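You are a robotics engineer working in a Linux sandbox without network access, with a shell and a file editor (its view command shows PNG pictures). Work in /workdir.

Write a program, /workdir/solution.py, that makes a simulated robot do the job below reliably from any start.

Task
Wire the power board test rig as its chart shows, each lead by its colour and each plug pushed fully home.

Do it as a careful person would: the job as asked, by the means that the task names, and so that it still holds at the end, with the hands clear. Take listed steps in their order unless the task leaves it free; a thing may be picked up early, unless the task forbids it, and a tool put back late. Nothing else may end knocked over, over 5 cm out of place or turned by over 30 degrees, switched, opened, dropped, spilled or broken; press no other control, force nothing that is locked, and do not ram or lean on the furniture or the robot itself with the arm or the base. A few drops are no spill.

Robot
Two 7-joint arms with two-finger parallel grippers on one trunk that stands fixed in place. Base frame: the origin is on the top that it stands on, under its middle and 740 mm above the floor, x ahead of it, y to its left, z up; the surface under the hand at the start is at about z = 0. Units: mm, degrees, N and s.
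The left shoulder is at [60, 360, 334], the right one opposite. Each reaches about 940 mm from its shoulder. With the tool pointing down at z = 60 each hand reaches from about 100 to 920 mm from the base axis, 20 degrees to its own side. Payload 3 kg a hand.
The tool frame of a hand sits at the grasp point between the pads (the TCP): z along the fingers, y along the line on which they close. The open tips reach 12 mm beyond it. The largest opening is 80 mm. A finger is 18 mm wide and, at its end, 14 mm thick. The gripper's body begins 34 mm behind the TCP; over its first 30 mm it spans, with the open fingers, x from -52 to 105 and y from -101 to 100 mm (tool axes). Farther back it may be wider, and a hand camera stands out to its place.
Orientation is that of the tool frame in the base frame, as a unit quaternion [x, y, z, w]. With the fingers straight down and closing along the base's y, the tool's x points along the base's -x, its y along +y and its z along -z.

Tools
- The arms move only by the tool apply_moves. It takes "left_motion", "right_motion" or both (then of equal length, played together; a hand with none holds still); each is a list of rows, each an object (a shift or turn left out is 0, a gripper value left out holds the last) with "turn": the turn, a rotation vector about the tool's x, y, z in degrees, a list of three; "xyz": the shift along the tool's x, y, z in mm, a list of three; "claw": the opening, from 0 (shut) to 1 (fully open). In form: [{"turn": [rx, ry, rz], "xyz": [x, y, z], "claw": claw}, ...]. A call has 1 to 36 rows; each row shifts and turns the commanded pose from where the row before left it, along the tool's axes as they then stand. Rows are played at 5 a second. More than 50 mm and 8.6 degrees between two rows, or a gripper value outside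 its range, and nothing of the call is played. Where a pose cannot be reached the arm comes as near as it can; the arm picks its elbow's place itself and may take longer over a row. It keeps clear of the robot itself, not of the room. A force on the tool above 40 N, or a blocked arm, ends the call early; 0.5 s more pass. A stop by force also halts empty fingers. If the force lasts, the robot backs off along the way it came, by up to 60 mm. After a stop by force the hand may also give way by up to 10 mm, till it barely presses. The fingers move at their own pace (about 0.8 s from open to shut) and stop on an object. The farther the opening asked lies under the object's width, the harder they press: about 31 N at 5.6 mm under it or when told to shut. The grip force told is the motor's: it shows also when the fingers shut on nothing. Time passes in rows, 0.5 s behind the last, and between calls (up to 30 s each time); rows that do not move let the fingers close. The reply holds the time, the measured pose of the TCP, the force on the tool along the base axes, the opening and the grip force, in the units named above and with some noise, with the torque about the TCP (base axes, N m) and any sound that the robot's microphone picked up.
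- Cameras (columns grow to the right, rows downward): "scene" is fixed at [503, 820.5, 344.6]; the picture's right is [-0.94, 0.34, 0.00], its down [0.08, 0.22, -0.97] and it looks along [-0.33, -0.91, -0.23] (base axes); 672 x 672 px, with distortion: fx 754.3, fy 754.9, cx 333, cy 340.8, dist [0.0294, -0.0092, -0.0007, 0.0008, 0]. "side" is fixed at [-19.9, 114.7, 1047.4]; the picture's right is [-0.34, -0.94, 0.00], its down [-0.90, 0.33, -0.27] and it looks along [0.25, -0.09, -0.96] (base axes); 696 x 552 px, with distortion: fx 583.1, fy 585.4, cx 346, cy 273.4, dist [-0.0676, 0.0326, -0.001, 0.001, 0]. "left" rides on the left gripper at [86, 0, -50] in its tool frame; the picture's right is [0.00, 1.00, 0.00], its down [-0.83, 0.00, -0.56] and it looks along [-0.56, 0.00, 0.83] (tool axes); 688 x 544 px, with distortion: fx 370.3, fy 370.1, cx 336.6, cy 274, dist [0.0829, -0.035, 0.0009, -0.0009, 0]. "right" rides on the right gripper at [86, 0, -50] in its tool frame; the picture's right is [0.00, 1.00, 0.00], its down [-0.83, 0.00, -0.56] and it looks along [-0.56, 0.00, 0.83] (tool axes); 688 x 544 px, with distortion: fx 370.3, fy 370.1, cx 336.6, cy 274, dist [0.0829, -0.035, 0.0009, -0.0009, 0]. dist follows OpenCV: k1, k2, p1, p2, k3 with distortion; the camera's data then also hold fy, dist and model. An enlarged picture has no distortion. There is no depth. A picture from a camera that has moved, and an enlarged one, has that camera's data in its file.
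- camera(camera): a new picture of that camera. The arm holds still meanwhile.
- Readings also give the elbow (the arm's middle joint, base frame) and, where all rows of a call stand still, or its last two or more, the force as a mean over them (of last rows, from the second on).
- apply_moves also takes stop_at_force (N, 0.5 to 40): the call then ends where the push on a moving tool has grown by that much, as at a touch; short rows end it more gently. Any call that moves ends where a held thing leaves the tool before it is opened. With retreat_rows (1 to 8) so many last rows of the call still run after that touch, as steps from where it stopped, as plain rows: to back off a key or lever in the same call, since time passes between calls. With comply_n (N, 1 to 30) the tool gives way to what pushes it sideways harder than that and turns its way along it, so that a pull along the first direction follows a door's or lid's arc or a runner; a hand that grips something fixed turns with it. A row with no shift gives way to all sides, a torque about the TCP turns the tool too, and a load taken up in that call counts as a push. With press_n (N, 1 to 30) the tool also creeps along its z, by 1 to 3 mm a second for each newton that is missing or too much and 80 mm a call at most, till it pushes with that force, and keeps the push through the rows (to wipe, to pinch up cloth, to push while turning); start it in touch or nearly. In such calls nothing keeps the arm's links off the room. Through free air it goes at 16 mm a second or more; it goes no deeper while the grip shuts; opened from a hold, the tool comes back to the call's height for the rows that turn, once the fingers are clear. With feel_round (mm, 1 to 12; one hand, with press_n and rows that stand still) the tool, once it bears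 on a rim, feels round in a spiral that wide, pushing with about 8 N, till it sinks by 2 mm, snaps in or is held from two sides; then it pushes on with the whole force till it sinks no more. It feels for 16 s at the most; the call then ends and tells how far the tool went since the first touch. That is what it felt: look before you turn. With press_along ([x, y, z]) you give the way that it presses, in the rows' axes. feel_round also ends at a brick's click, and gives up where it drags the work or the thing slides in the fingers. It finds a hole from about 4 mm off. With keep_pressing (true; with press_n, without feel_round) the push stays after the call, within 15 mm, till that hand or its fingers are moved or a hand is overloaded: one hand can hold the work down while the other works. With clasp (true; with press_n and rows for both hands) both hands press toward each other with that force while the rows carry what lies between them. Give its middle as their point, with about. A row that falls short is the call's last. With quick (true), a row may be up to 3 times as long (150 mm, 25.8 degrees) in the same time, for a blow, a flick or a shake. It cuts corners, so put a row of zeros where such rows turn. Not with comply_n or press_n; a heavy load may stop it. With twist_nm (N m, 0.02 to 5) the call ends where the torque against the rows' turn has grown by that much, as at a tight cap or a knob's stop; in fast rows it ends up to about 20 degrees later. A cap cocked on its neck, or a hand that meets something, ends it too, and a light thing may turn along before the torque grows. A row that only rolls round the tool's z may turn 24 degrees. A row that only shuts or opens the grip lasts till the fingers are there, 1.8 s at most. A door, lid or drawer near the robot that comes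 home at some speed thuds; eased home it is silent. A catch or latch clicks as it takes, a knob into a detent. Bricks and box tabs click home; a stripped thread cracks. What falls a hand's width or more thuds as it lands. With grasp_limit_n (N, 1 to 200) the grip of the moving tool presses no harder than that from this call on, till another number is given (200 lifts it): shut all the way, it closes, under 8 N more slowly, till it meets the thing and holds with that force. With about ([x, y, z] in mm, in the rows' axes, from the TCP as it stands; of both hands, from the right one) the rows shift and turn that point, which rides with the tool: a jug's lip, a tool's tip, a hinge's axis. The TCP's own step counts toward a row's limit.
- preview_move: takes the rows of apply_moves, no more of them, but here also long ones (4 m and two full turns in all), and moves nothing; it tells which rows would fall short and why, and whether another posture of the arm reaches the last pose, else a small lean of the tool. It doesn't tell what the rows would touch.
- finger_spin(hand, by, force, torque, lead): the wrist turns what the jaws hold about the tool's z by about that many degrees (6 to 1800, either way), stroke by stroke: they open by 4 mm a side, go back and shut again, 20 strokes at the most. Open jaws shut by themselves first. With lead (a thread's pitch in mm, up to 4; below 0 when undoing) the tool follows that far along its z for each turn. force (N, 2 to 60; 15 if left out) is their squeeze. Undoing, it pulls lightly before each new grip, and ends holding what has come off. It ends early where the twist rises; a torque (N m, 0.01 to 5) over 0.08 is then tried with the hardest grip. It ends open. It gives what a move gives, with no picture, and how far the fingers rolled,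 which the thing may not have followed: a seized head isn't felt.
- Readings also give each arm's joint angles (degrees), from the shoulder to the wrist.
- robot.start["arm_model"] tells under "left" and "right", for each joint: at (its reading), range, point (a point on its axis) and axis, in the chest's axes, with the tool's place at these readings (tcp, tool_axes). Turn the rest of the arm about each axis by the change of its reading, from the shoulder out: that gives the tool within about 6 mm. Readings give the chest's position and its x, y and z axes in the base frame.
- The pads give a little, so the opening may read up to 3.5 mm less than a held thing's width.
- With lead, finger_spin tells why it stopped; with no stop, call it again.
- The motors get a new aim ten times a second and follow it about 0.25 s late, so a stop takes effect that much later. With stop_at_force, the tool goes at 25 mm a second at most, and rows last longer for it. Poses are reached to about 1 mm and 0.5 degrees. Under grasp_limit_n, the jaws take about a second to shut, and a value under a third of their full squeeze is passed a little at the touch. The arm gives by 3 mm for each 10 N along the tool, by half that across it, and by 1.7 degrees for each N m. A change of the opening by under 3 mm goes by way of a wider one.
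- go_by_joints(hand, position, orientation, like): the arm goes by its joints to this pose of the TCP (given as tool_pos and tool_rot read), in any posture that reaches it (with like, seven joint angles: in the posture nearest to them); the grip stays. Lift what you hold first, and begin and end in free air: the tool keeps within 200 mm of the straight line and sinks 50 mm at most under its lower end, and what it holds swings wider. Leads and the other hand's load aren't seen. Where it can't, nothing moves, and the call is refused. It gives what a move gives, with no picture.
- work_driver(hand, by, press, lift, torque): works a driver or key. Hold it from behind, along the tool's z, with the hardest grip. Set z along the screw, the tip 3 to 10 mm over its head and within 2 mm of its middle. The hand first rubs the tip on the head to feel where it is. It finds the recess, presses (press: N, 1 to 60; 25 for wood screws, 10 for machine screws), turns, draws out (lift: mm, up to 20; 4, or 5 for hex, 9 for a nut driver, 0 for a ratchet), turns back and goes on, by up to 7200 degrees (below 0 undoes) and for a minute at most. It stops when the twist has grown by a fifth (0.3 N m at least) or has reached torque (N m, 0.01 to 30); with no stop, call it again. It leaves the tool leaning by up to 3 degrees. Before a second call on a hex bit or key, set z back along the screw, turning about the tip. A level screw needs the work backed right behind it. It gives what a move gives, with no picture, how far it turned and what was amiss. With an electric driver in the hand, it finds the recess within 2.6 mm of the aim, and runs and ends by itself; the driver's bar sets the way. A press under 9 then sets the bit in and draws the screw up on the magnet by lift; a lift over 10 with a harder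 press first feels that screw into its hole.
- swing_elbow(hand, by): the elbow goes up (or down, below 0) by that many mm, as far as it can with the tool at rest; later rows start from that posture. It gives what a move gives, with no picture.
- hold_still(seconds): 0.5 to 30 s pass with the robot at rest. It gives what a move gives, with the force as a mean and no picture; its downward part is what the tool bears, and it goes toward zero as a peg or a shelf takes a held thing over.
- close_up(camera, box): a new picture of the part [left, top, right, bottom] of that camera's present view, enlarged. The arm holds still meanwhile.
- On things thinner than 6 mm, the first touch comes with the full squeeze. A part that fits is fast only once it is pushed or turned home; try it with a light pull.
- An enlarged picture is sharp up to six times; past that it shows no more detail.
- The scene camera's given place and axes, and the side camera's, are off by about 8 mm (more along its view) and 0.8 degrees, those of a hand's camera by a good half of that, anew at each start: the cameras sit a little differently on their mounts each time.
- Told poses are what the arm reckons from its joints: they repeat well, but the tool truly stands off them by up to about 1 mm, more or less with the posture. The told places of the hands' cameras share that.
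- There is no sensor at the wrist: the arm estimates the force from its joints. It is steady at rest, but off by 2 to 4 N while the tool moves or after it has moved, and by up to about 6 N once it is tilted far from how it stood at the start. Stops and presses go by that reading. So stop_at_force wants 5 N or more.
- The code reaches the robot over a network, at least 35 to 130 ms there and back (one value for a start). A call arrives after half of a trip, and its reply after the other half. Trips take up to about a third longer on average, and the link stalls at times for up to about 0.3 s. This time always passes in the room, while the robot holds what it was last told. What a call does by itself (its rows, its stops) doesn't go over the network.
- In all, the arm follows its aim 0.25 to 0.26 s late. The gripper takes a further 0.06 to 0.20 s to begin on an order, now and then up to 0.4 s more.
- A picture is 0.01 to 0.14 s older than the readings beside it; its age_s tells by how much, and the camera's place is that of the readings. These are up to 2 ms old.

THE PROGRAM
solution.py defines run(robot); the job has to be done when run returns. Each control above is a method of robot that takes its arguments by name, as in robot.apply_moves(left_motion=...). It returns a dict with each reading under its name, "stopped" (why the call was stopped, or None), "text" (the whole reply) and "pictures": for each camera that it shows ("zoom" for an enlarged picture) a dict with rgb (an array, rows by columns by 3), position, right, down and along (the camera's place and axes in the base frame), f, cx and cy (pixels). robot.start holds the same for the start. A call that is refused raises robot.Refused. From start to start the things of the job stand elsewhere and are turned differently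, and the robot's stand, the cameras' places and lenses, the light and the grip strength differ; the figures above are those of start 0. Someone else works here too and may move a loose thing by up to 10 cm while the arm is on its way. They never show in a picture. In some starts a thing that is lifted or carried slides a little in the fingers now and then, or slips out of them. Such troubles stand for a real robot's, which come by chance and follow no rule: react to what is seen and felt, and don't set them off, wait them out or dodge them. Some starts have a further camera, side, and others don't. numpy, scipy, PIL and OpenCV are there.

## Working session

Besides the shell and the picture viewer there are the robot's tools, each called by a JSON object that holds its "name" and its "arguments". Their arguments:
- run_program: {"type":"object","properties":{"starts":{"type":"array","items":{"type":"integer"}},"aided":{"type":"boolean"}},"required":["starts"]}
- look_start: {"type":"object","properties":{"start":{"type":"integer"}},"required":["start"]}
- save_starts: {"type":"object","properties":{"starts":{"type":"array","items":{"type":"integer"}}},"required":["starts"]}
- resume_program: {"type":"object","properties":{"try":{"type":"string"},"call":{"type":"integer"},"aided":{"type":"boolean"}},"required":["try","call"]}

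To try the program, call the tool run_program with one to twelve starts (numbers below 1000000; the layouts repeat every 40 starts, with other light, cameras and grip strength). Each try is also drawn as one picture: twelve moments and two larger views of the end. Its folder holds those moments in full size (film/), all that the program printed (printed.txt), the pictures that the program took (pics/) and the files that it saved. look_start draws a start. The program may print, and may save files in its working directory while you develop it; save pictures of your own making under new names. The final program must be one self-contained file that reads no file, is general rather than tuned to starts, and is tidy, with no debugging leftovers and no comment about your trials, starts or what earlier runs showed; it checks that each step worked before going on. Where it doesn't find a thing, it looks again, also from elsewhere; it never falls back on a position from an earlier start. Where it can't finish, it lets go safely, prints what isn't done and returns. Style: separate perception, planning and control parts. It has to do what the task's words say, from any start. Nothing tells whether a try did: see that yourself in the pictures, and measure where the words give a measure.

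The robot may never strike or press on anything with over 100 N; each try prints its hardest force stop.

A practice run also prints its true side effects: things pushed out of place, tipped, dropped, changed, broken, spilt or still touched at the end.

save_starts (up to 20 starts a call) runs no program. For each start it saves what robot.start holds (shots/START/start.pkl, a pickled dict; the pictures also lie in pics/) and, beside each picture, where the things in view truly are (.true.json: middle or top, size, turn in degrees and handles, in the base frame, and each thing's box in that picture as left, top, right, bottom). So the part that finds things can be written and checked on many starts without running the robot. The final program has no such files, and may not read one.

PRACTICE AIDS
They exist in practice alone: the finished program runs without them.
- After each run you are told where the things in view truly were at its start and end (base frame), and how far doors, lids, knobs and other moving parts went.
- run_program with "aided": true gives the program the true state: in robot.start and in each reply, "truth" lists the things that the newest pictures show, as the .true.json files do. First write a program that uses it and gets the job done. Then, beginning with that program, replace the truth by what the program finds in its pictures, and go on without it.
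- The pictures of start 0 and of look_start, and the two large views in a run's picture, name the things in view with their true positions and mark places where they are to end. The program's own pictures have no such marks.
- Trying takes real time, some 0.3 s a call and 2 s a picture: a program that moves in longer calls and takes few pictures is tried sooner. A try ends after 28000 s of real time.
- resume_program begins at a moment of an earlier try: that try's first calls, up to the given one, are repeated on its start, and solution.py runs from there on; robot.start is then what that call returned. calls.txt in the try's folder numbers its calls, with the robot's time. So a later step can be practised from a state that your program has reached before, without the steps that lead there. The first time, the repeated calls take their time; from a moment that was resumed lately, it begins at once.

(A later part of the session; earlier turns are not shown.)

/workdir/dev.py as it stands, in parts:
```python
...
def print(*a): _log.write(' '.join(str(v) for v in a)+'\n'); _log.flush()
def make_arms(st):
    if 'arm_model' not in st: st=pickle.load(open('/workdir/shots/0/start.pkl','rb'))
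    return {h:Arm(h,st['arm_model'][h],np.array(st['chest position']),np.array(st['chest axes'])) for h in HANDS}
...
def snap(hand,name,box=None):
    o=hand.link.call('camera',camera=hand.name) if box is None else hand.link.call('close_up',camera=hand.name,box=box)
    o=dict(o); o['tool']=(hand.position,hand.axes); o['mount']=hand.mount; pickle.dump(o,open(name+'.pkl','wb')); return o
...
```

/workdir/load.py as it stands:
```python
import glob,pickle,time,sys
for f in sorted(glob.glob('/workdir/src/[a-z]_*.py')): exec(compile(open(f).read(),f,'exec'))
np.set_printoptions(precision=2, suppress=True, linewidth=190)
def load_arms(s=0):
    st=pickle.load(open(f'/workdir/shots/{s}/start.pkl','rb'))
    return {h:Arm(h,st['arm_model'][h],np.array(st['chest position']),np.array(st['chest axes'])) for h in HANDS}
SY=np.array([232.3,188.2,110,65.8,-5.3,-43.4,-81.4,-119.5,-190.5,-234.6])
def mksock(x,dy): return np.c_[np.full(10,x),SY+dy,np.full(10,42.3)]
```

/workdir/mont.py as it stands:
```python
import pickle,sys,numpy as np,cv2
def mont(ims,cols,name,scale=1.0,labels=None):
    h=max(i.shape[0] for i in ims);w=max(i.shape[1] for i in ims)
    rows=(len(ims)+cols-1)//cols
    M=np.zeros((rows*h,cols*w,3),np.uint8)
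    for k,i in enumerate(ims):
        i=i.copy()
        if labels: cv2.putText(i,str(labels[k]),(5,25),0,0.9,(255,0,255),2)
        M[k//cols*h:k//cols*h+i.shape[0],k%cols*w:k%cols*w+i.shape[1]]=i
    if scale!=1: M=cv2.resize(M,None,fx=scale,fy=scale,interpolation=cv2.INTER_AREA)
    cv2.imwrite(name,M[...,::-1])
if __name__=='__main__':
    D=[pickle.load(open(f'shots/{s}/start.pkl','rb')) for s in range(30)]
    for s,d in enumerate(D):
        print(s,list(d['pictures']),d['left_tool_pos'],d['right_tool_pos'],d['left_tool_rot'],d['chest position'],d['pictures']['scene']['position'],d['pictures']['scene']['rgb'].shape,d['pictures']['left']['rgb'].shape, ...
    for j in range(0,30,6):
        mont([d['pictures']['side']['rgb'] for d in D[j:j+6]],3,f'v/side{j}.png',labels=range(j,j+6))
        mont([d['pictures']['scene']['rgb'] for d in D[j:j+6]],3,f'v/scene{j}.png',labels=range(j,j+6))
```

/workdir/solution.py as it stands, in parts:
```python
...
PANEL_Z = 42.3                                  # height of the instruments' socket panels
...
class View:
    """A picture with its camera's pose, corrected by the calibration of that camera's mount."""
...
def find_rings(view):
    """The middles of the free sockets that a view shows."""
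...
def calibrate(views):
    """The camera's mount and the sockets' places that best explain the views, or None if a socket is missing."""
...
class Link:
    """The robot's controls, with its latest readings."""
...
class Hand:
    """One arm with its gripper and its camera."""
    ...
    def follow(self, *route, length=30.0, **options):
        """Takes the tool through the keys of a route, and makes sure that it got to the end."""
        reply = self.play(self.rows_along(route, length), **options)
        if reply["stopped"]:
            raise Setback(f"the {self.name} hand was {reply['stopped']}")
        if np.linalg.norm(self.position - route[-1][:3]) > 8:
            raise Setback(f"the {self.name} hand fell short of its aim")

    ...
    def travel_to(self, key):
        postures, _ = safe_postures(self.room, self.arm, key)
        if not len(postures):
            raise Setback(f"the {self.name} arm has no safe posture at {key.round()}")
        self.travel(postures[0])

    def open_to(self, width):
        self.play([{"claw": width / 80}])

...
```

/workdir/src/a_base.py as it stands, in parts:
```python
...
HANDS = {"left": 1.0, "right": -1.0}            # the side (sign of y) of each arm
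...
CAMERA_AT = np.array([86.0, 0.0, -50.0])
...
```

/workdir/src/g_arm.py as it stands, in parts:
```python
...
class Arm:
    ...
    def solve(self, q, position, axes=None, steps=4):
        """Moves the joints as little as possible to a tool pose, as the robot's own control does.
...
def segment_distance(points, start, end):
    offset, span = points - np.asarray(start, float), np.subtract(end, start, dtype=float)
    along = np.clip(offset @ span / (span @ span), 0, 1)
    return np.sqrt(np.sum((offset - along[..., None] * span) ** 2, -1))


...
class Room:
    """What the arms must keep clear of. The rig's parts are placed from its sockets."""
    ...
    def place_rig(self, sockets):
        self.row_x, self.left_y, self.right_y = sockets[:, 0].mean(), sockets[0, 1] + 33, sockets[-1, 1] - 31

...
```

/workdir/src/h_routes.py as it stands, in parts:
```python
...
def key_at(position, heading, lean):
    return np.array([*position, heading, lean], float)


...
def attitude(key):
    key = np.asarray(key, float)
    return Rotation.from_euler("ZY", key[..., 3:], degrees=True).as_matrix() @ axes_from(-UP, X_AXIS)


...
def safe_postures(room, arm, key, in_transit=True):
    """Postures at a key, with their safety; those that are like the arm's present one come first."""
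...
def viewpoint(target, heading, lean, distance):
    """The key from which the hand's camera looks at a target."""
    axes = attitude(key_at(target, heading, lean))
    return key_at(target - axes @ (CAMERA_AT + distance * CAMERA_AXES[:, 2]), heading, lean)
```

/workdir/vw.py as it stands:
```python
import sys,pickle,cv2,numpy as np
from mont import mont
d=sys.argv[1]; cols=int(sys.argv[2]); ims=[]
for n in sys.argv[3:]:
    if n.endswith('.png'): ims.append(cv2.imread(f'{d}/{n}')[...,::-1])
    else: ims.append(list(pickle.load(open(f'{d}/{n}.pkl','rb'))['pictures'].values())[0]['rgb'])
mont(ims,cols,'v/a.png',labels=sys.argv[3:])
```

View /workdir/v/a.png

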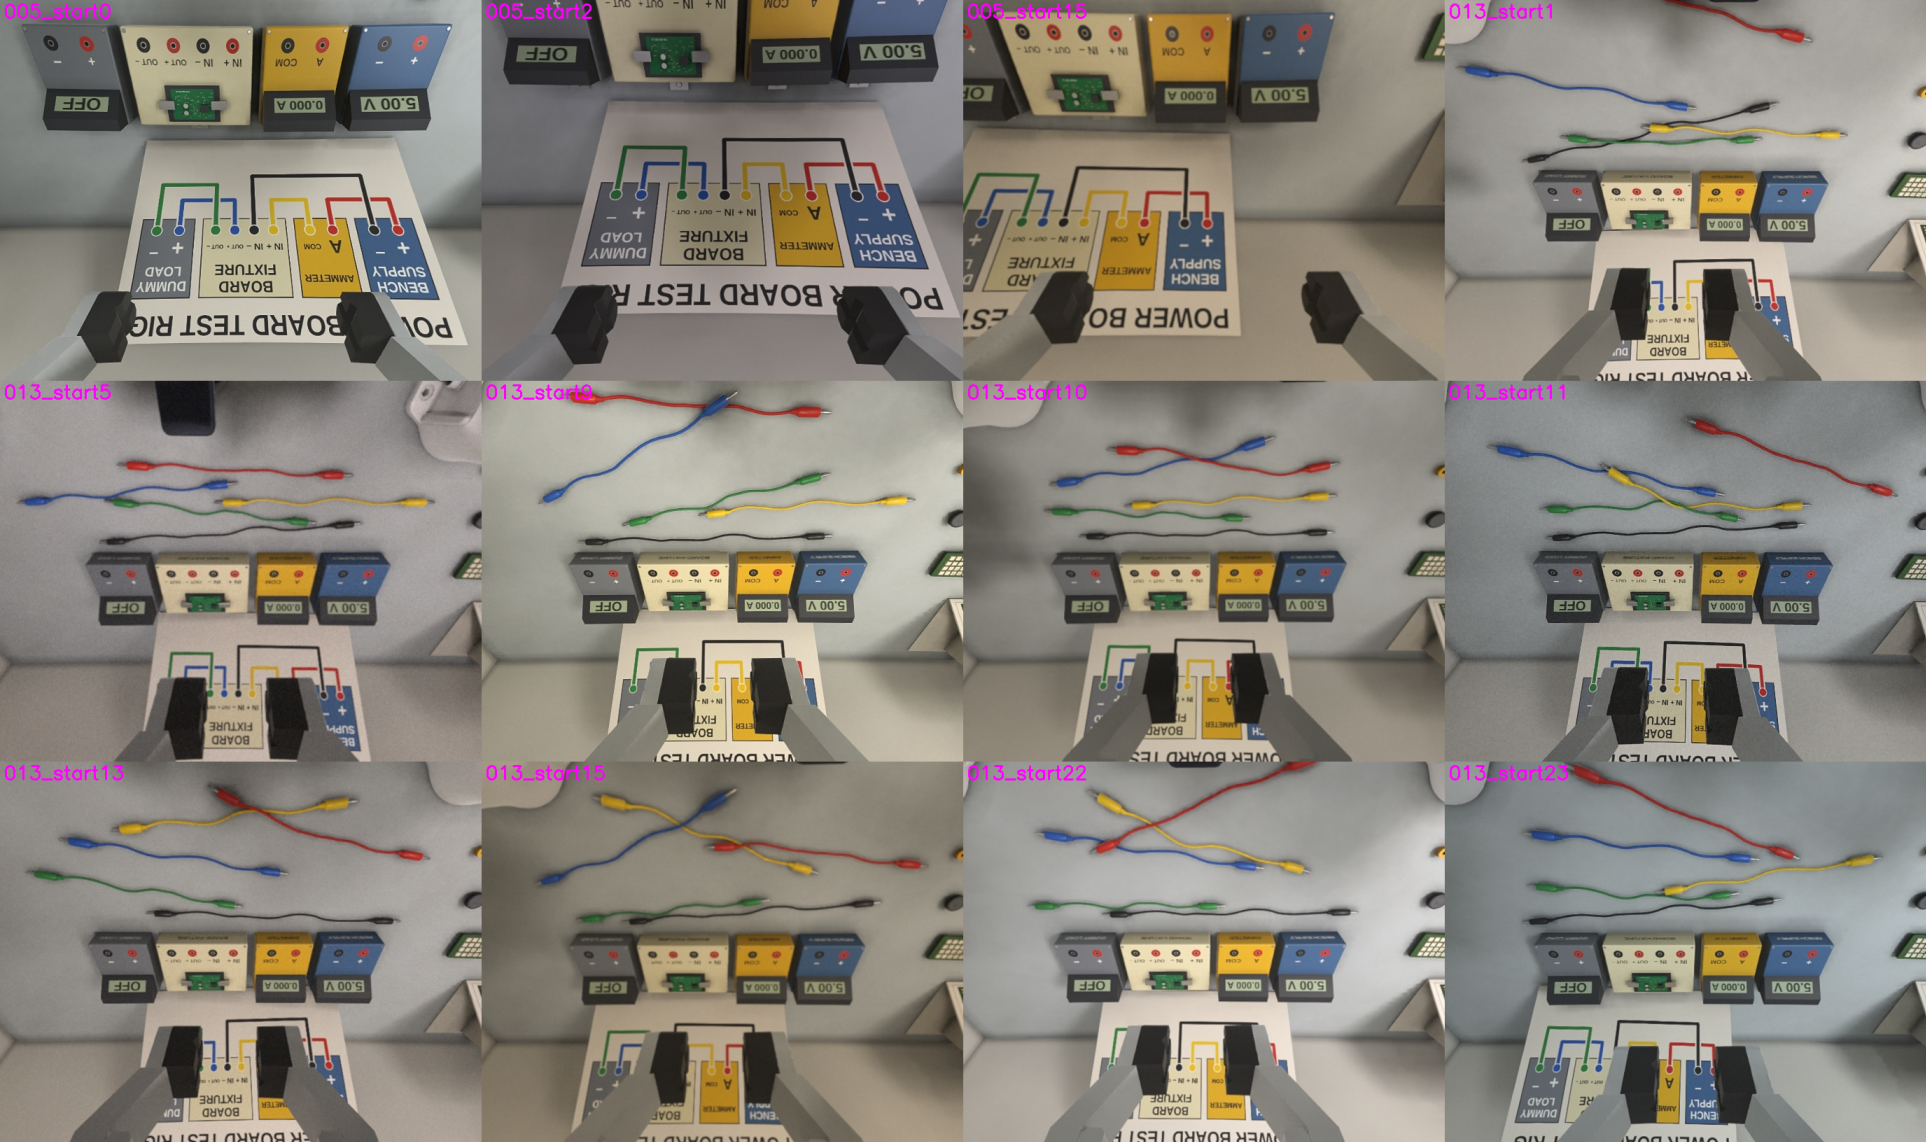

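```bash
cd /workdir; ls runs/012_start0/pics | head -8; cat runs/012_start0/pics/$(ls runs/012_start0/pics | grep json | sed -n 6p); echo; cat > t.py <<'E'
from load import *
arms=load_arms(); room=Room(arms)
for h in HANDS:
    k=key_at([330,400*HANDS[h],420],180,0); room.resting[h]=arms[h].solve(arms[h].reference,k[:3],attitude(k),steps=20)[0][0]
park=dict(room.resting)
def pole(k):
    c=k[:3]+attitude(k)@CAMERA_AT
    return segment_distance(c,(-9,0,107),(-200,0,1020))
for x,dy in ((358,0),(305,48),(305,-20),(355,-100),(355,48)):
    S=mksock(x,dy); room.place_rig(S); c=S.mean(0)
    ks=[key_at([x+50,c[1],380],180,0)]+[viewpoint(c,*v) for v in [(180,-15,440),(135,-20,380),(225,-20,380),(180,-40,400),(150,-5,300),(210,-5,300)]]
    ks+=[viewpoint(np.array([room.front_x-150,c[1]+d,0]),180,-35,380) for d in (170,-170)]
    for k in ks:
        out=[]
        for h in HANDS:
            q,s=safe_postures(room,arms[h],k); out.append((len(q),s[0].round(2) if len(q) else None, q[0].round().astype(int) if len(q) else None))
        print(x,dy,k.round(),int(pole(k)),*out)
E
python3 t.py
```

```text
000_left.json
000_left.png
000_right.json
000_right.png
000_scene.json
000_scene.png
000_side.json
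000_side.png
{"position": [215.2, -130.5, 132.0], "right": [-0.9993, -0.0369, 0.0004], "down": [-0.0303, 0.8269, 0.5615], "along": [-0.021, 0.5611, -0.8274], "f": 370.3, "cx": 336.6, "cy": 274.0, "fy": 370.1, "dist": [0.0829, -0.035, 0.0009, -0.0009, 0], "model": "radial", "age_s": 0.093}
358 0 [408.  -8. 380. 180.   0.] 390 (29, np.float64(1.0), array([ -2, -13,  45, 121,  10,  68,  39])) (24, np.float64(1.0), array([ -2, -15,  44, 124,  11,  68,  36]))
358 0 [283.  -8. 387. 180. -15.] 289 (26, np.float64(1.0), array([  1, -26,  45, 127,  28,  85,  36])) (21, np.float64(1.0), array([  0, -28,  44, 129,  29,  86,  33]))
358 0 [337.  13. 334. 135. -20.] 361 (32, np.float64(1.0), array([  1,  -8,  48, 122,   7,  84,   0])) (21, np.float64(1.0), array([ -1, -20,  44, 134,  37,  67,  69]))
358 0 [337. -29. 334. 225. -20.] 364 (26, np.float64(1.0), array([ -1, -18,  46, 132,  36,  66,  71])) (29, np.float64(1.0), array([  0, -11,  46, 124,   8,  84,  -2]))
358 0 [432.  -8. 347. 180. -40.] 466 (33, np.float64(1.0), array([ 33,  15,   3,  96,  22, 102,  34])) (35, np.float64(1.0), array([ 33,  14,   2,  98,  21, 102,  32]))
358 0 [301.  25. 247. 150.  -5.] 282 (31, np.float64(1.0), array([  1, -22,  52, 146,  23,  56,   6])) (22, np.float64(1.0), array([ -2, -17,  58, 142,  25,  51,  68]))
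358 0 [301. -41. 247. 210.  -5.] 286 (27, np.float64(1.0), array([  0, -12,  57, 140,  20,  49,  73])) (30, np.float64(1.0), array([  4, -24,  48, 148,  23,  56,   5]))
358 0 [236. 162. 290. 180. -35.] 301 (26, np.float64(1.0), array([  1, -34,  31, 152,  29,  93,  15])) (32, np.float64(1.0), array([ 64,  12,  -3, 109,  31,  79,  49]))
358 0 [ 236. -178.  290.  180.  -35.] 310 (30, np.float64(1.0), array([ 65,  15,  -3, 106,  32,  79,  50])) (17, np.float64(1.0), array([  4, -35,  26, 154,  27,  93,  15]))
305 48 [355.  40. 380. 180.   0.] 340 (27, np.float64(1.0), array([ -1, -30,  42, 133,  21,  71,  30])) (26, np.float64(1.0), array([ 30, -11,  22, 123,   5,  67,  50]))
305 48 [230.  40. 387. 180. -15.] 240 (22, np.float64(1.0), array([ -4, -46,  45, 136,  38,  95,  26])) (17, np.float64(1.0), array([ 33, -20,  25, 128,  21,  79,  51]))
305 48 [284.  61. 334. 135. -20.] 322 (28, np.float64(1.0), array([ 16, -22,  33, 135,  12,  84,  -3])) (20, np.float64(1.0), array([-24, -44,  67, 131,  60,  83,  63]))
305 48 [284.  19. 334. 225. -20.] 305 (23, np.float64(1.0), array([ -3, -37,  46, 143,  47,  76,  63])) (25, np.float64(1.0), array([ 23,  -8,  34, 123,   8,  83,   8]))
305 48 [379.  40. 347. 180. -40.] 416 (37, np.float64(1.0), array([ 33,   3,   2, 113,  22,  98,  31])) (33, np.float64(1.0), array([ 33,  11,   9, 102,  24,  97,  39]))
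305 48 [248.  73. 247. 150.  -5.] 250 (23, np.float64(1.0), array([ -3, -49,  58, 155,  44,  69,  -9])) (26, np.float64(0.98), array([-20, -44,  80, 136,  54,  68,  57]))
305 48 [248.   7. 247. 210.  -5.] 225 (27, np.float64(1.0), array([-11, -50,  68, 148,  55,  70,  50])) (26, np.float64(1.0), array([ 26, -17,  36, 147,  16,  53,  20]))
305 48 [183. 210. 290. 180. -35.] 291 (22, np.float64(1.0), array([  4, -50,  25, 163,  28, 100,  12])) (28, np.float64(0.73), array([ 64,  16,   4, 105,  32,  76,  56]))
305 48 [ 183. -130.  290.  180.  -35.] 240 (31, np.float64(1.0), array([ 56,   4,   9, 121,  32,  74,  51])) (13, np.float64(1.0), array([-23, -65,  56, 152,  49, 117,   0]))
305 -20 [355. -28. 380. 180.   0.] 339 (31, np.float64(1.0), array([ -3, -20,  50, 125,  16,  69,  40])) (24, np.float64(1.0), array([ -1, -28,  43, 132,  20,  71,  32]))
305 -20 [230. -28. 387. 180. -15.] 238 (25, np.float64(1.0), array([ -3, -35,  52, 128,  36,  89,  36])) (22, np.float64(1.0), array([ -4, -45,  47, 135,  38,  94,  27]))
305 -20 [284.  -7. 334. 135. -20.] 307 (28, np.float64(1.0), array([  4, -13,  50, 125,  12,  84,   3])) (21, np.float64(1.0), array([ -6, -37,  49, 141,  48,  76,  64]))
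305 -20 [284. -49. 334. 225. -20.] 318 (24, np.float64(1.0), array([ -2, -25,  52, 135,  44,  68,  73])) (27, np.float64(1.0), array([ 11, -21,  39, 133,  13,  84,  -4]))
305 -20 [379. -28. 347. 180. -40.] 415 (33, np.float64(1.0), array([ 32,  10,   8, 104,  24,  97,  37])) (37, np.float64(1.0), array([ 33,   4,   3, 111,  22,  98,  32]))
305 -20 [248.   5. 247. 150.  -5.] 227 (28, np.float64(1.0), array([ -3, -34,  63, 147,  37,  62,   3])) (25, np.float64(1.0), array([-15, -54,  71, 146,  58,  74,  48]))
305 -20 [248. -61. 247. 210.  -5.] 245 (25, np.float64(1.0), array([-19, -45,  78, 138,  54,  68,  56])) (24, np.float64(1.0), array([ -3, -47,  60, 154,  44,  68,  -8]))
305 -20 [183. 142. 290. 180. -35.] 247 (26, np.float64(1.0), array([  6, -43,  33, 157,  36,  96,  18])) (31, np.float64(1.0), array([ 69,   6,  -3, 119,  33,  75,  51]))
305 -20 [ 183. -198.  290.  180.  -35.] 283 (27, np.float64(1.0), array([ 65,  14,   3, 108,  33,  75,  55])) (14, np.float64(1.0), array([  2, -50,  30, 161,  31, 101,  11]))
355 -100 [ 405. -108.  380.  180.    0.] 401 (30, np.float64(1.0), array([ 51,   4,   2, 106,   0,  70,  54])) (24, np.float64(1.0), array([ -3, -28,  34, 135,  16,  70,  22]))
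355 -100 [ 280. -108.  387.  180.  -15.] 305 (29, np.float64(1.0), array([  0,  -6,  58, 113,  18,  79,  53])) (23, np.float64(1.0), array([ -2, -42,  35, 139,  29,  92,  20]))
355 -100 [334. -87. 334. 135. -20.] 356 (35, np.float64(1.0), array([ 51,   8,   7, 106,   3,  86,  12])) (21, np.float64(1.0), array([  0, -32,  32, 144,  37,  74,  59]))
355 -100 [ 334. -129.  334.  225.  -20.] 394 (23, np.float64(1.0), array([ 58,   1,  -3, 119,  23,  59,  88])) (29, np.float64(1.0), array([ 43, -21,  -2, 137,  -2,  83,  -3]))
355 -100 [ 429. -108.  347.  180.  -40.] 476 (33, np.float64(1.0), array([ 35,  27,  10,  80,  23, 103,  44])) (32, np.float64(1.0), array([ 24,   5,   3, 110,  17, 102,  24]))
355 -100 [298. -75. 247. 150.  -5.] 274 (32, np.float64(1.0), array([  4,  -1,  56, 131,   4,  53,  28])) (30, np.float64(1.0), array([-19, -54,  65, 152,  55,  73,  37]))
355 -100 [ 298. -141.  247.  210.   -5.] 327 (28, np.float64(1.0), array([ 56,   7,   8, 123,   5,  50,  90])) (26, np.float64(1.0), array([ 13, -35,  30, 161,  21,  57,  -4]))
355 -100 [233.  62. 290. 180. -35.] 259 (25, np.float64(1.0), array([  4, -24,  40, 143,  35,  88,  26])) (24, np.float64(1.0), array([  6,  -3,  50, 127,  31,  78,  43]))
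355 -100 [ 233. -278.  290.  180.  -35.] 374 (0, None, None) (17, np.float64(1.0), array([  5, -41,  11, 160,  13,  96,   8]))
355 48 [405.  40. 380. 180.   0.] 389 (27, np.float64(1.0), array([ -2, -20,  41, 128,  14,  69,  31])) (27, np.float64(1.0), array([ 27,  -6,  21, 117,   2,  68,  48]))
355 48 [280.  40. 387. 180. -15.] 288 (22, np.float64(1.0), array([  0, -34,  41, 133,  30,  88,  29])) (19, np.float64(1.0), array([ 33, -14,  21, 124,  17,  79,  49]))
355 48 [334.  61. 334. 135. -20.] 369 (28, np.float64(1.0), array([ 11, -15,  34, 129,   7,  83,  -5])) (26, np.float64(1.0), array([ 24,  -9,  26, 129,  28,  61,  81]))
355 48 [334.  19. 334. 225. -20.] 354 (22, np.float64(1.0), array([  0, -25,  40, 138,  38,  70,  66])) (27, np.float64(1.0), array([ 32,  -2,  21, 118,   3,  84,   7]))
355 48 [429.  40. 347. 180. -40.] 465 (35, np.float64(1.0), array([ 33,  10,  -1, 103,  20, 101,  30])) (35, np.float64(1.0), array([ 33,  19,   5,  92,  23, 102,  37]))
355 48 [298.  73. 247. 150.  -5.] 295 (30, np.float64(1.0), array([ -3, -33,  52, 152,  32,  60,  -5])) (29, np.float64(1.0), array([ 22,  -3,  38, 135,   9,  48,  83]))
355 48 [298.   7. 247. 210.  -5.] 274 (25, np.float64(1.0), array([ -1, -23,  55, 146,  30,  53,  62])) (19, np.float64(1.0), array([ 32, -11,  24, 142,   8,  52,  20]))
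355 48 [233. 210. 290. 180. -35.] 327 (20, np.float64(1.0), array([  8, -37,  19, 157,  22,  94,  14])) (30, np.float64(0.94), array([ 64,  19,  -1, 100,  32,  80,  53]))
355 48 [ 233. -130.  290.  180.  -35.] 283 (30, np.float64(1.0), array([ 54,   8,   6, 116,  30,  77,  48])) (15, np.float64(1.0), array([ 26, -27,  12, 151,  25,  86,  27]))
```

```bash
cd /workdir; cat > e1.py <<'E'
@guarded
def run(robot):
    link=Link(robot); room=Room(make_arms(robot.start)); H={h:Hand(link,room,h) for h in HANDS}
    for h,hand in H.items():
        k=hand.key; k[2]=400; k2=k.copy(); k2[0]=450; hand.follow(k,k2,length=48)
    for h,hand in H.items(): hand.travel_to(key_at([330,400*HANDS[h],420],180,0))
    centre=np.array([330,0,PANEL_Z])
    for h,hand in H.items():
        views=[]
        hand.travel_to(viewpoint(centre,180,-15,450)); o=snap(hand,f'{h}0'); views.append(View(o['pictures'][h]))
        r=find_rings(views[0]); centre=(r.max(0)+r.min(0))/2; print(len(r),centre)
        keys=[viewpoint(centre,*v) for v in [(135,-20,380),(180,-40,410),(225,-20,380)]]+[key_at([centre[0]+50,centre[1],380],180,0)]
        if h=='left': room.place_rig(r)
        for i,k in enumerate(keys):
            hand.travel_to(k); o=snap(hand,f'{h}{i+1}'); views.append(View(o['pictures'][h]))
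        t=_time.time(); c=calibrate(views); print('CAL',h,c and (c[0].round(2).tolist(),c[1].T),_time.time()-t)
        hand.mount,S=c; room.place_rig(S); pickle.dump(c,open(f'cal_{h}.pkl','wb'))
        hand.open_to(20)
        for i,y in enumerate((150,-180)):
            hand.travel_to(viewpoint(np.array([room.front_x-115,y,0]),180,-35,380)); snap(hand,f'{h}s{i}')
        hand.travel_to(key_at([330,400*HANDS[h],420],180,0))
E
cat src/[a-z]_*.py dev.py e1.py > solution.py; python3 -c "import solution"; rm -f log.txt
```

```text
(no output)
```

{"name": "run_program", "arguments": {"starts": [2], "aided": true}}

```text
start 2: the program ran to its end; ended at 48 s after 38 calls; force stops 0; side effects: none; picture: runs/015_start2/film.png
truly, at the start (base frame, mm): red test lead middle [46.0, 53.0, 2.0]; red banana plug middle [-6.0, 195.0, 6.0], turned 17.0 degrees; red banana plug middle [93.0, -91.0, 9.0], turned 159.0 degrees; yellow test lead middle [120.0, -13.0, 2.0]; yellow banana plug middle [150.0, 136.0, 6.0], turned -12.0 degrees; yellow banana plug middle [85.0, -160.0, 6.0], turned -15.0 degrees; black test lead middle [245.0, 15.0, 2.0]; black banana plug middle [233.0, 222.0, 6.0], turned 1.0 degrees; black banana plug middle [257.0, -192.0, 6.0], turned 1.0 degrees; blue test lead middle [128.0, -76.0, 3.0]; blue banana plug middle [89.0, 71.0, 6.0], turned 5.0 degrees; blue banana plug middle [165.0, -223.0, 6.0], turned 11.0 degrees; green test lead middle [207.0, -158.0, 2.0]; green banana plug middle [214.0, -7.0, 6.0], turned -8.0 degrees; green banana plug middle [200.0, -310.0, 6.0], turned -8.0 degrees; wiring chart middle [545.0, 37.0, 133.0], turned -91.0 degrees
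truly, at the end (base frame, mm): red test lead middle [46.0, 53.0, 2.0]; red banana plug middle [-6.0, 195.0, 6.0], turned 17.0 degrees; red banana plug middle [93.0, -91.0, 9.0], turned 159.0 degrees; yellow test lead middle [120.0, -13.0, 2.0]; yellow banana plug middle [150.0, 136.0, 6.0], turned -12.0 degrees; yellow banana plug middle [85.0, -160.0, 6.0], turned -15.0 degrees; black test lead middle [245.0, 15.0, 2.0]; black banana plug middle [233.0, 222.0, 6.0], turned 1.0 degrees; black banana plug middle [257.0, -192.0, 6.0], turned 1.0 degrees; blue test lead middle [128.0, -76.0, 3.0]; blue banana plug middle [89.0, 71.0, 6.0], turned 5.0 degrees; blue banana plug middle [165.0, -223.0, 6.0], turned 11.0 degrees; green test lead middle [207.0, -158.0, 2.0]; green banana plug middle [214.0, -7.0, 6.0], turned -8.0 degrees; green banana plug middle [200.0, -310.0, 6.0], turned -8.0 degrees; keyboard unit middle [320.0, 490.0, 6.0], turned -92.0 degrees
```

```bash
cd /workdir; cut -c1-200 runs/015_start2/log.txt; rm -f v/a.png; python3 vw.py runs/015_start2 3 left4 lefts0 lefts1 right2 rights0 rights1
```

```text
  #1 apply_moves left 5  [449.0, 203.0, 399.1] q [ 15 -25   6 134   3  71  20]  F [0.1, 0.9, 0.6] w 80.0   t 1.6 dt 1.7
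  #2 apply_moves right 6  [449.2, -325.7, 399.5] q [  4 -30   1 138   1  72   4]  F [-0.3, 0.9, -1.2] w 80.0   t 3.5 dt 2.3
  #3 go_by_joints left 0  [329.7, 400.5, 420.3] q [  9 -56 -12 150 -10  85   3] ('dq', array([-0.9, -0.2,  0.5,  0.2,  0.5, -0.3, -0.5])) F [-0.3, -0.9, -1.7] w 80.0   t 5.2 dt 1.4
  #4 go_by_joints right 0  [329.6, -399.9, 419.8] q [  2 -54  -7 150  -6  84  -1] ('dq', array([-0.9,  0. ,  0.6,  0.1,  0.5, -0.1, -0.3])) F [0.4, 1.9, -1.4] w 80.0   t 6.6 dt 2.5
  #5 go_by_joints left 0  [251.6, -0.2, 396.6] q [  8 -29  40 129  28  87  38] ('dq', array([ 1. ,  0.5, -0.6, -0.1, -0.7, -0.1,  0.7])) F [0.5, 0.0, 0.1] w 80.0   t 8.8 dt 2.8
  #6 camera left dt 1.6
10 [311.4   3.3  42.3]
  #7 go_by_joints left 0  [290.1, 24.5, 334.0] q [ 12 -16  39 129  11  84   0] ('dq', array([ 1.9,  0.3, -1.8,  0.2, -0.3, -0.4,  0.5])) F [-1.1, 0.4, -0.3] w 80.0   t 11.0 dt 2.3
  #8 camera left dt 2.0
  #9 go_by_joints left 0  [386.6, 3.1, 356.4] q [  5   9  35 106  20  98  38] ('dq', array([ 3.7, -0.4, -4. ,  0. ,  0.6,  0.1, -0.4])) F [-0.9, 1.2, -0.6] w 80.0   t 12.8 dt 2.0
  #10 camera left dt 1.4
  #11 go_by_joints left 0  [286.6, 38.2, 368.6] q [ -2 -14  32 132  48 102   7] ('dq', array([ 0.2,  0.3, -0. , -0.2, -0.1,  0. ,  0.1])) F [-0.7, 1.8, 1.1] w 80.0   t 14.4 dt 1.8
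  #12 go_by_joints left 0  [289.6, -18.2, 334.0] q [  6 -26  41 139  40  67  72] ('dq', array([ 1.1,  0.3, -0.8,  0.1, -0.4, -0.4,  0.4])) F [0.5, 1.4, -0.2] w 80.0   t 16.6 dt 2.1
  #13 camera left dt 1.8
  #14 go_by_joints left 0  [361.4, 3.1, 380.1] q [  6 -21  40 128  14  69  38] ('dq', array([ 0.5, -0. , -0.5,  0.2, -0.1, -0.2, -0. ])) F [-1.4, 1.4, -1.5] w 80.0   t 18.2 dt 1.8
  #15 camera left dt 1.4
CAL left ([-3.63, 0.38, 5.13, 0.62, -0.03, 0.08], array([[ 307.1,  307.2,  307.3,  307.3,  307.4,  307.5,  307.5,  307.5,  307.6,  307.6],
       [ 232.9,  188.8,  110.7,   66.5,   -4.6,  -42.7,  -80.7, -118.7, -189.7, -233.8],
       [  42.5,   42.3,   42.2,   42.3,   42.2,   42.2,   42.3,   42.3,   42.3,   42. ]])) 1.909879207611084
  #16 apply_moves left 1  [361.4, 3.0, 380.0] q [  6 -21  40 128  14  68  38]  F [-0.9, 0.5, -1.7] w 19.9   t 21.6 dt 3.7
  #17 go_by_joints left 0  [219.7, 150.3, 290.0] q [ 10 -34  25 154  29  92  20] ('dq', array([ 1.1, -0.1, -1. ,  0.3, -0.3, -0.4,  0.5])) F [-0.4, -0.5, 0.5] w 19.9   t 23.0 dt 2.0
  #18 camera left dt 2.4
  #19 go_by_joints left 0  [219.5, -180.4, 289.4] q [ 38  15  28 108  25  75  56] ('dq', array([-0.5,  0.2,  0.6, -0.1, -0.3, -0. ,  0.3])) F [-0.2, 1.8, 1.2] w 19.9   t 25.3 dt 3.0
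  #20 camera left dt 1.5
  #21 go_by_joints left 0  [393.3, 122.0, 404.1] q [ 28 -21   5 129   5  81  33] ('dq', array([-1.6, -0.1,  1.3,  0.1,  0.7, -0.1, -0.6])) F [0.1, -0.3, -1.8] w 19.9   t 27.3 dt 2.3
  #22 go_by_joints left 0  [329.6, 400.0, 420.1] q [ 22 -58 -20 149 -17  87  12] ('dq', array([-0.1, -0.2,  0.1,  0.1,  0.1, -0. , -0. ])) F [1.3, -0.5, 0.4] w 19.9   t 29.1 dt 2.5
  #23 go_by_joints right 0  [232.9, 3.1, 396.1] q [  4 -35  45 130  33  89  36] ('dq', array([ 1. ,  0.5, -0.6,  0.1, -0.4, -0.4,  0.4])) F [-0.2, 0.1, -2.0] w 80.0   t 31.5 dt 4.0
  #24 camera right dt 1.6
10 [313.9  -8.1  42.3]
  #25 go_by_joints right 0  [293.2, 13.5, 334.2] q [ -4 -30  49 138  45  72  67] ('dq', array([-1. , -0.3,  0.7, -0.2,  0.6,  0.6, -0.4])) F [0.4, 2.7, -1.2] w 80.0   t 33.5 dt 2.5
  #26 camera right dt 1.6
  #27 go_by_joints right 0  [388.9, -8.6, 357.2] q [ -7  10  47 107  18  98  39] ('dq', array([ 0.1, -0.2, -0.1,  0. , -0. ,  0.1, -0.1])) F [-2.1, 1.8, -1.1] w 80.0   t 35.5 dt 2.4
  #28 camera right dt 2.1
  #29 go_by_joints right 0  [293.3, -29.5, 334.1] q [  5 -18  45 129  13  84  -3] ('dq', array([ 2.1,  0.7, -1.8,  0.1, -0.7, -0.3,  0.5])) F [-0.3, 1.0, -1.3] w 80.0   t 37.3 dt 2.3
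  #30 camera right dt 1.5
  #31 go_by_joints right 0  [363.9, -8.1, 380.1] q [  3 -22  41 129  16  69  36] ('dq', array([ 0.9,  0.3, -0.7, -0. , -0.3, -0. ,  0.2])) F [-0.5, 1.4, -1.8] w 80.0   t 39.1 dt 2.3
  #32 camera right dt 1.4
CAL right ([0.07, -3.88, -4.99, 0.27, 0.65, -0.06], array([[ 307.5,  307.5,  307.6,  307.6,  307.6,  307.7,  307.7,  307.7,  307.7,  307.8],
       [ 231.3,  187.4,  109.5,   65.6,   -5.4,  -43.4,  -81.3, -119.3, -190.2, -234.3],
       [  42.6,   42.4,   42.4,   42.5,   42.5,   42.5,   42.6,   42.6,   42.5,   42.2]])) 1.83461594581604
  #33 apply_moves right 1  [363.9, -8.1, 380.1] q [  3 -22  41 129  16  69  37]  F [-0.4, 1.7, -1.5] w 19.6   t 42.3 dt 3.4
  #34 go_by_joints right 0  [220.6, 150.6, 289.7] q [ 16  14  49 114  22  73  57] ('dq', array([-1.3,  0.5,  1.5, -0.3, -0.9, -0. ,  0.6])) F [-0.9, 0.3, -1.3] w 19.6   t 44.1 dt 2.9
  #35 camera right dt 1.6
  #36 go_by_joints right 0  [220.5, -180.3, 289.4] q [ 19 -35  14 157  23  91  21] ('dq', array([-0.4,  0. ,  0.3, -0. ,  0.1,  0. , -0.1])) F [-0.4, 1.3, -1.7] w 19.6   t 46.3 dt 2.9
  #37 camera right dt 1.5
  #38 go_by_joints right 0  [329.7, -400.2, 419.7] q [  9 -55 -12 150 -10  85   3] ('dq', array([-0.7,  0.2,  0.4,  0. ,  0.6, -0.1, -0.7])) F [1.0, 2.6, -1.4] w 19.6   t 47.9 dt 1.9
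```

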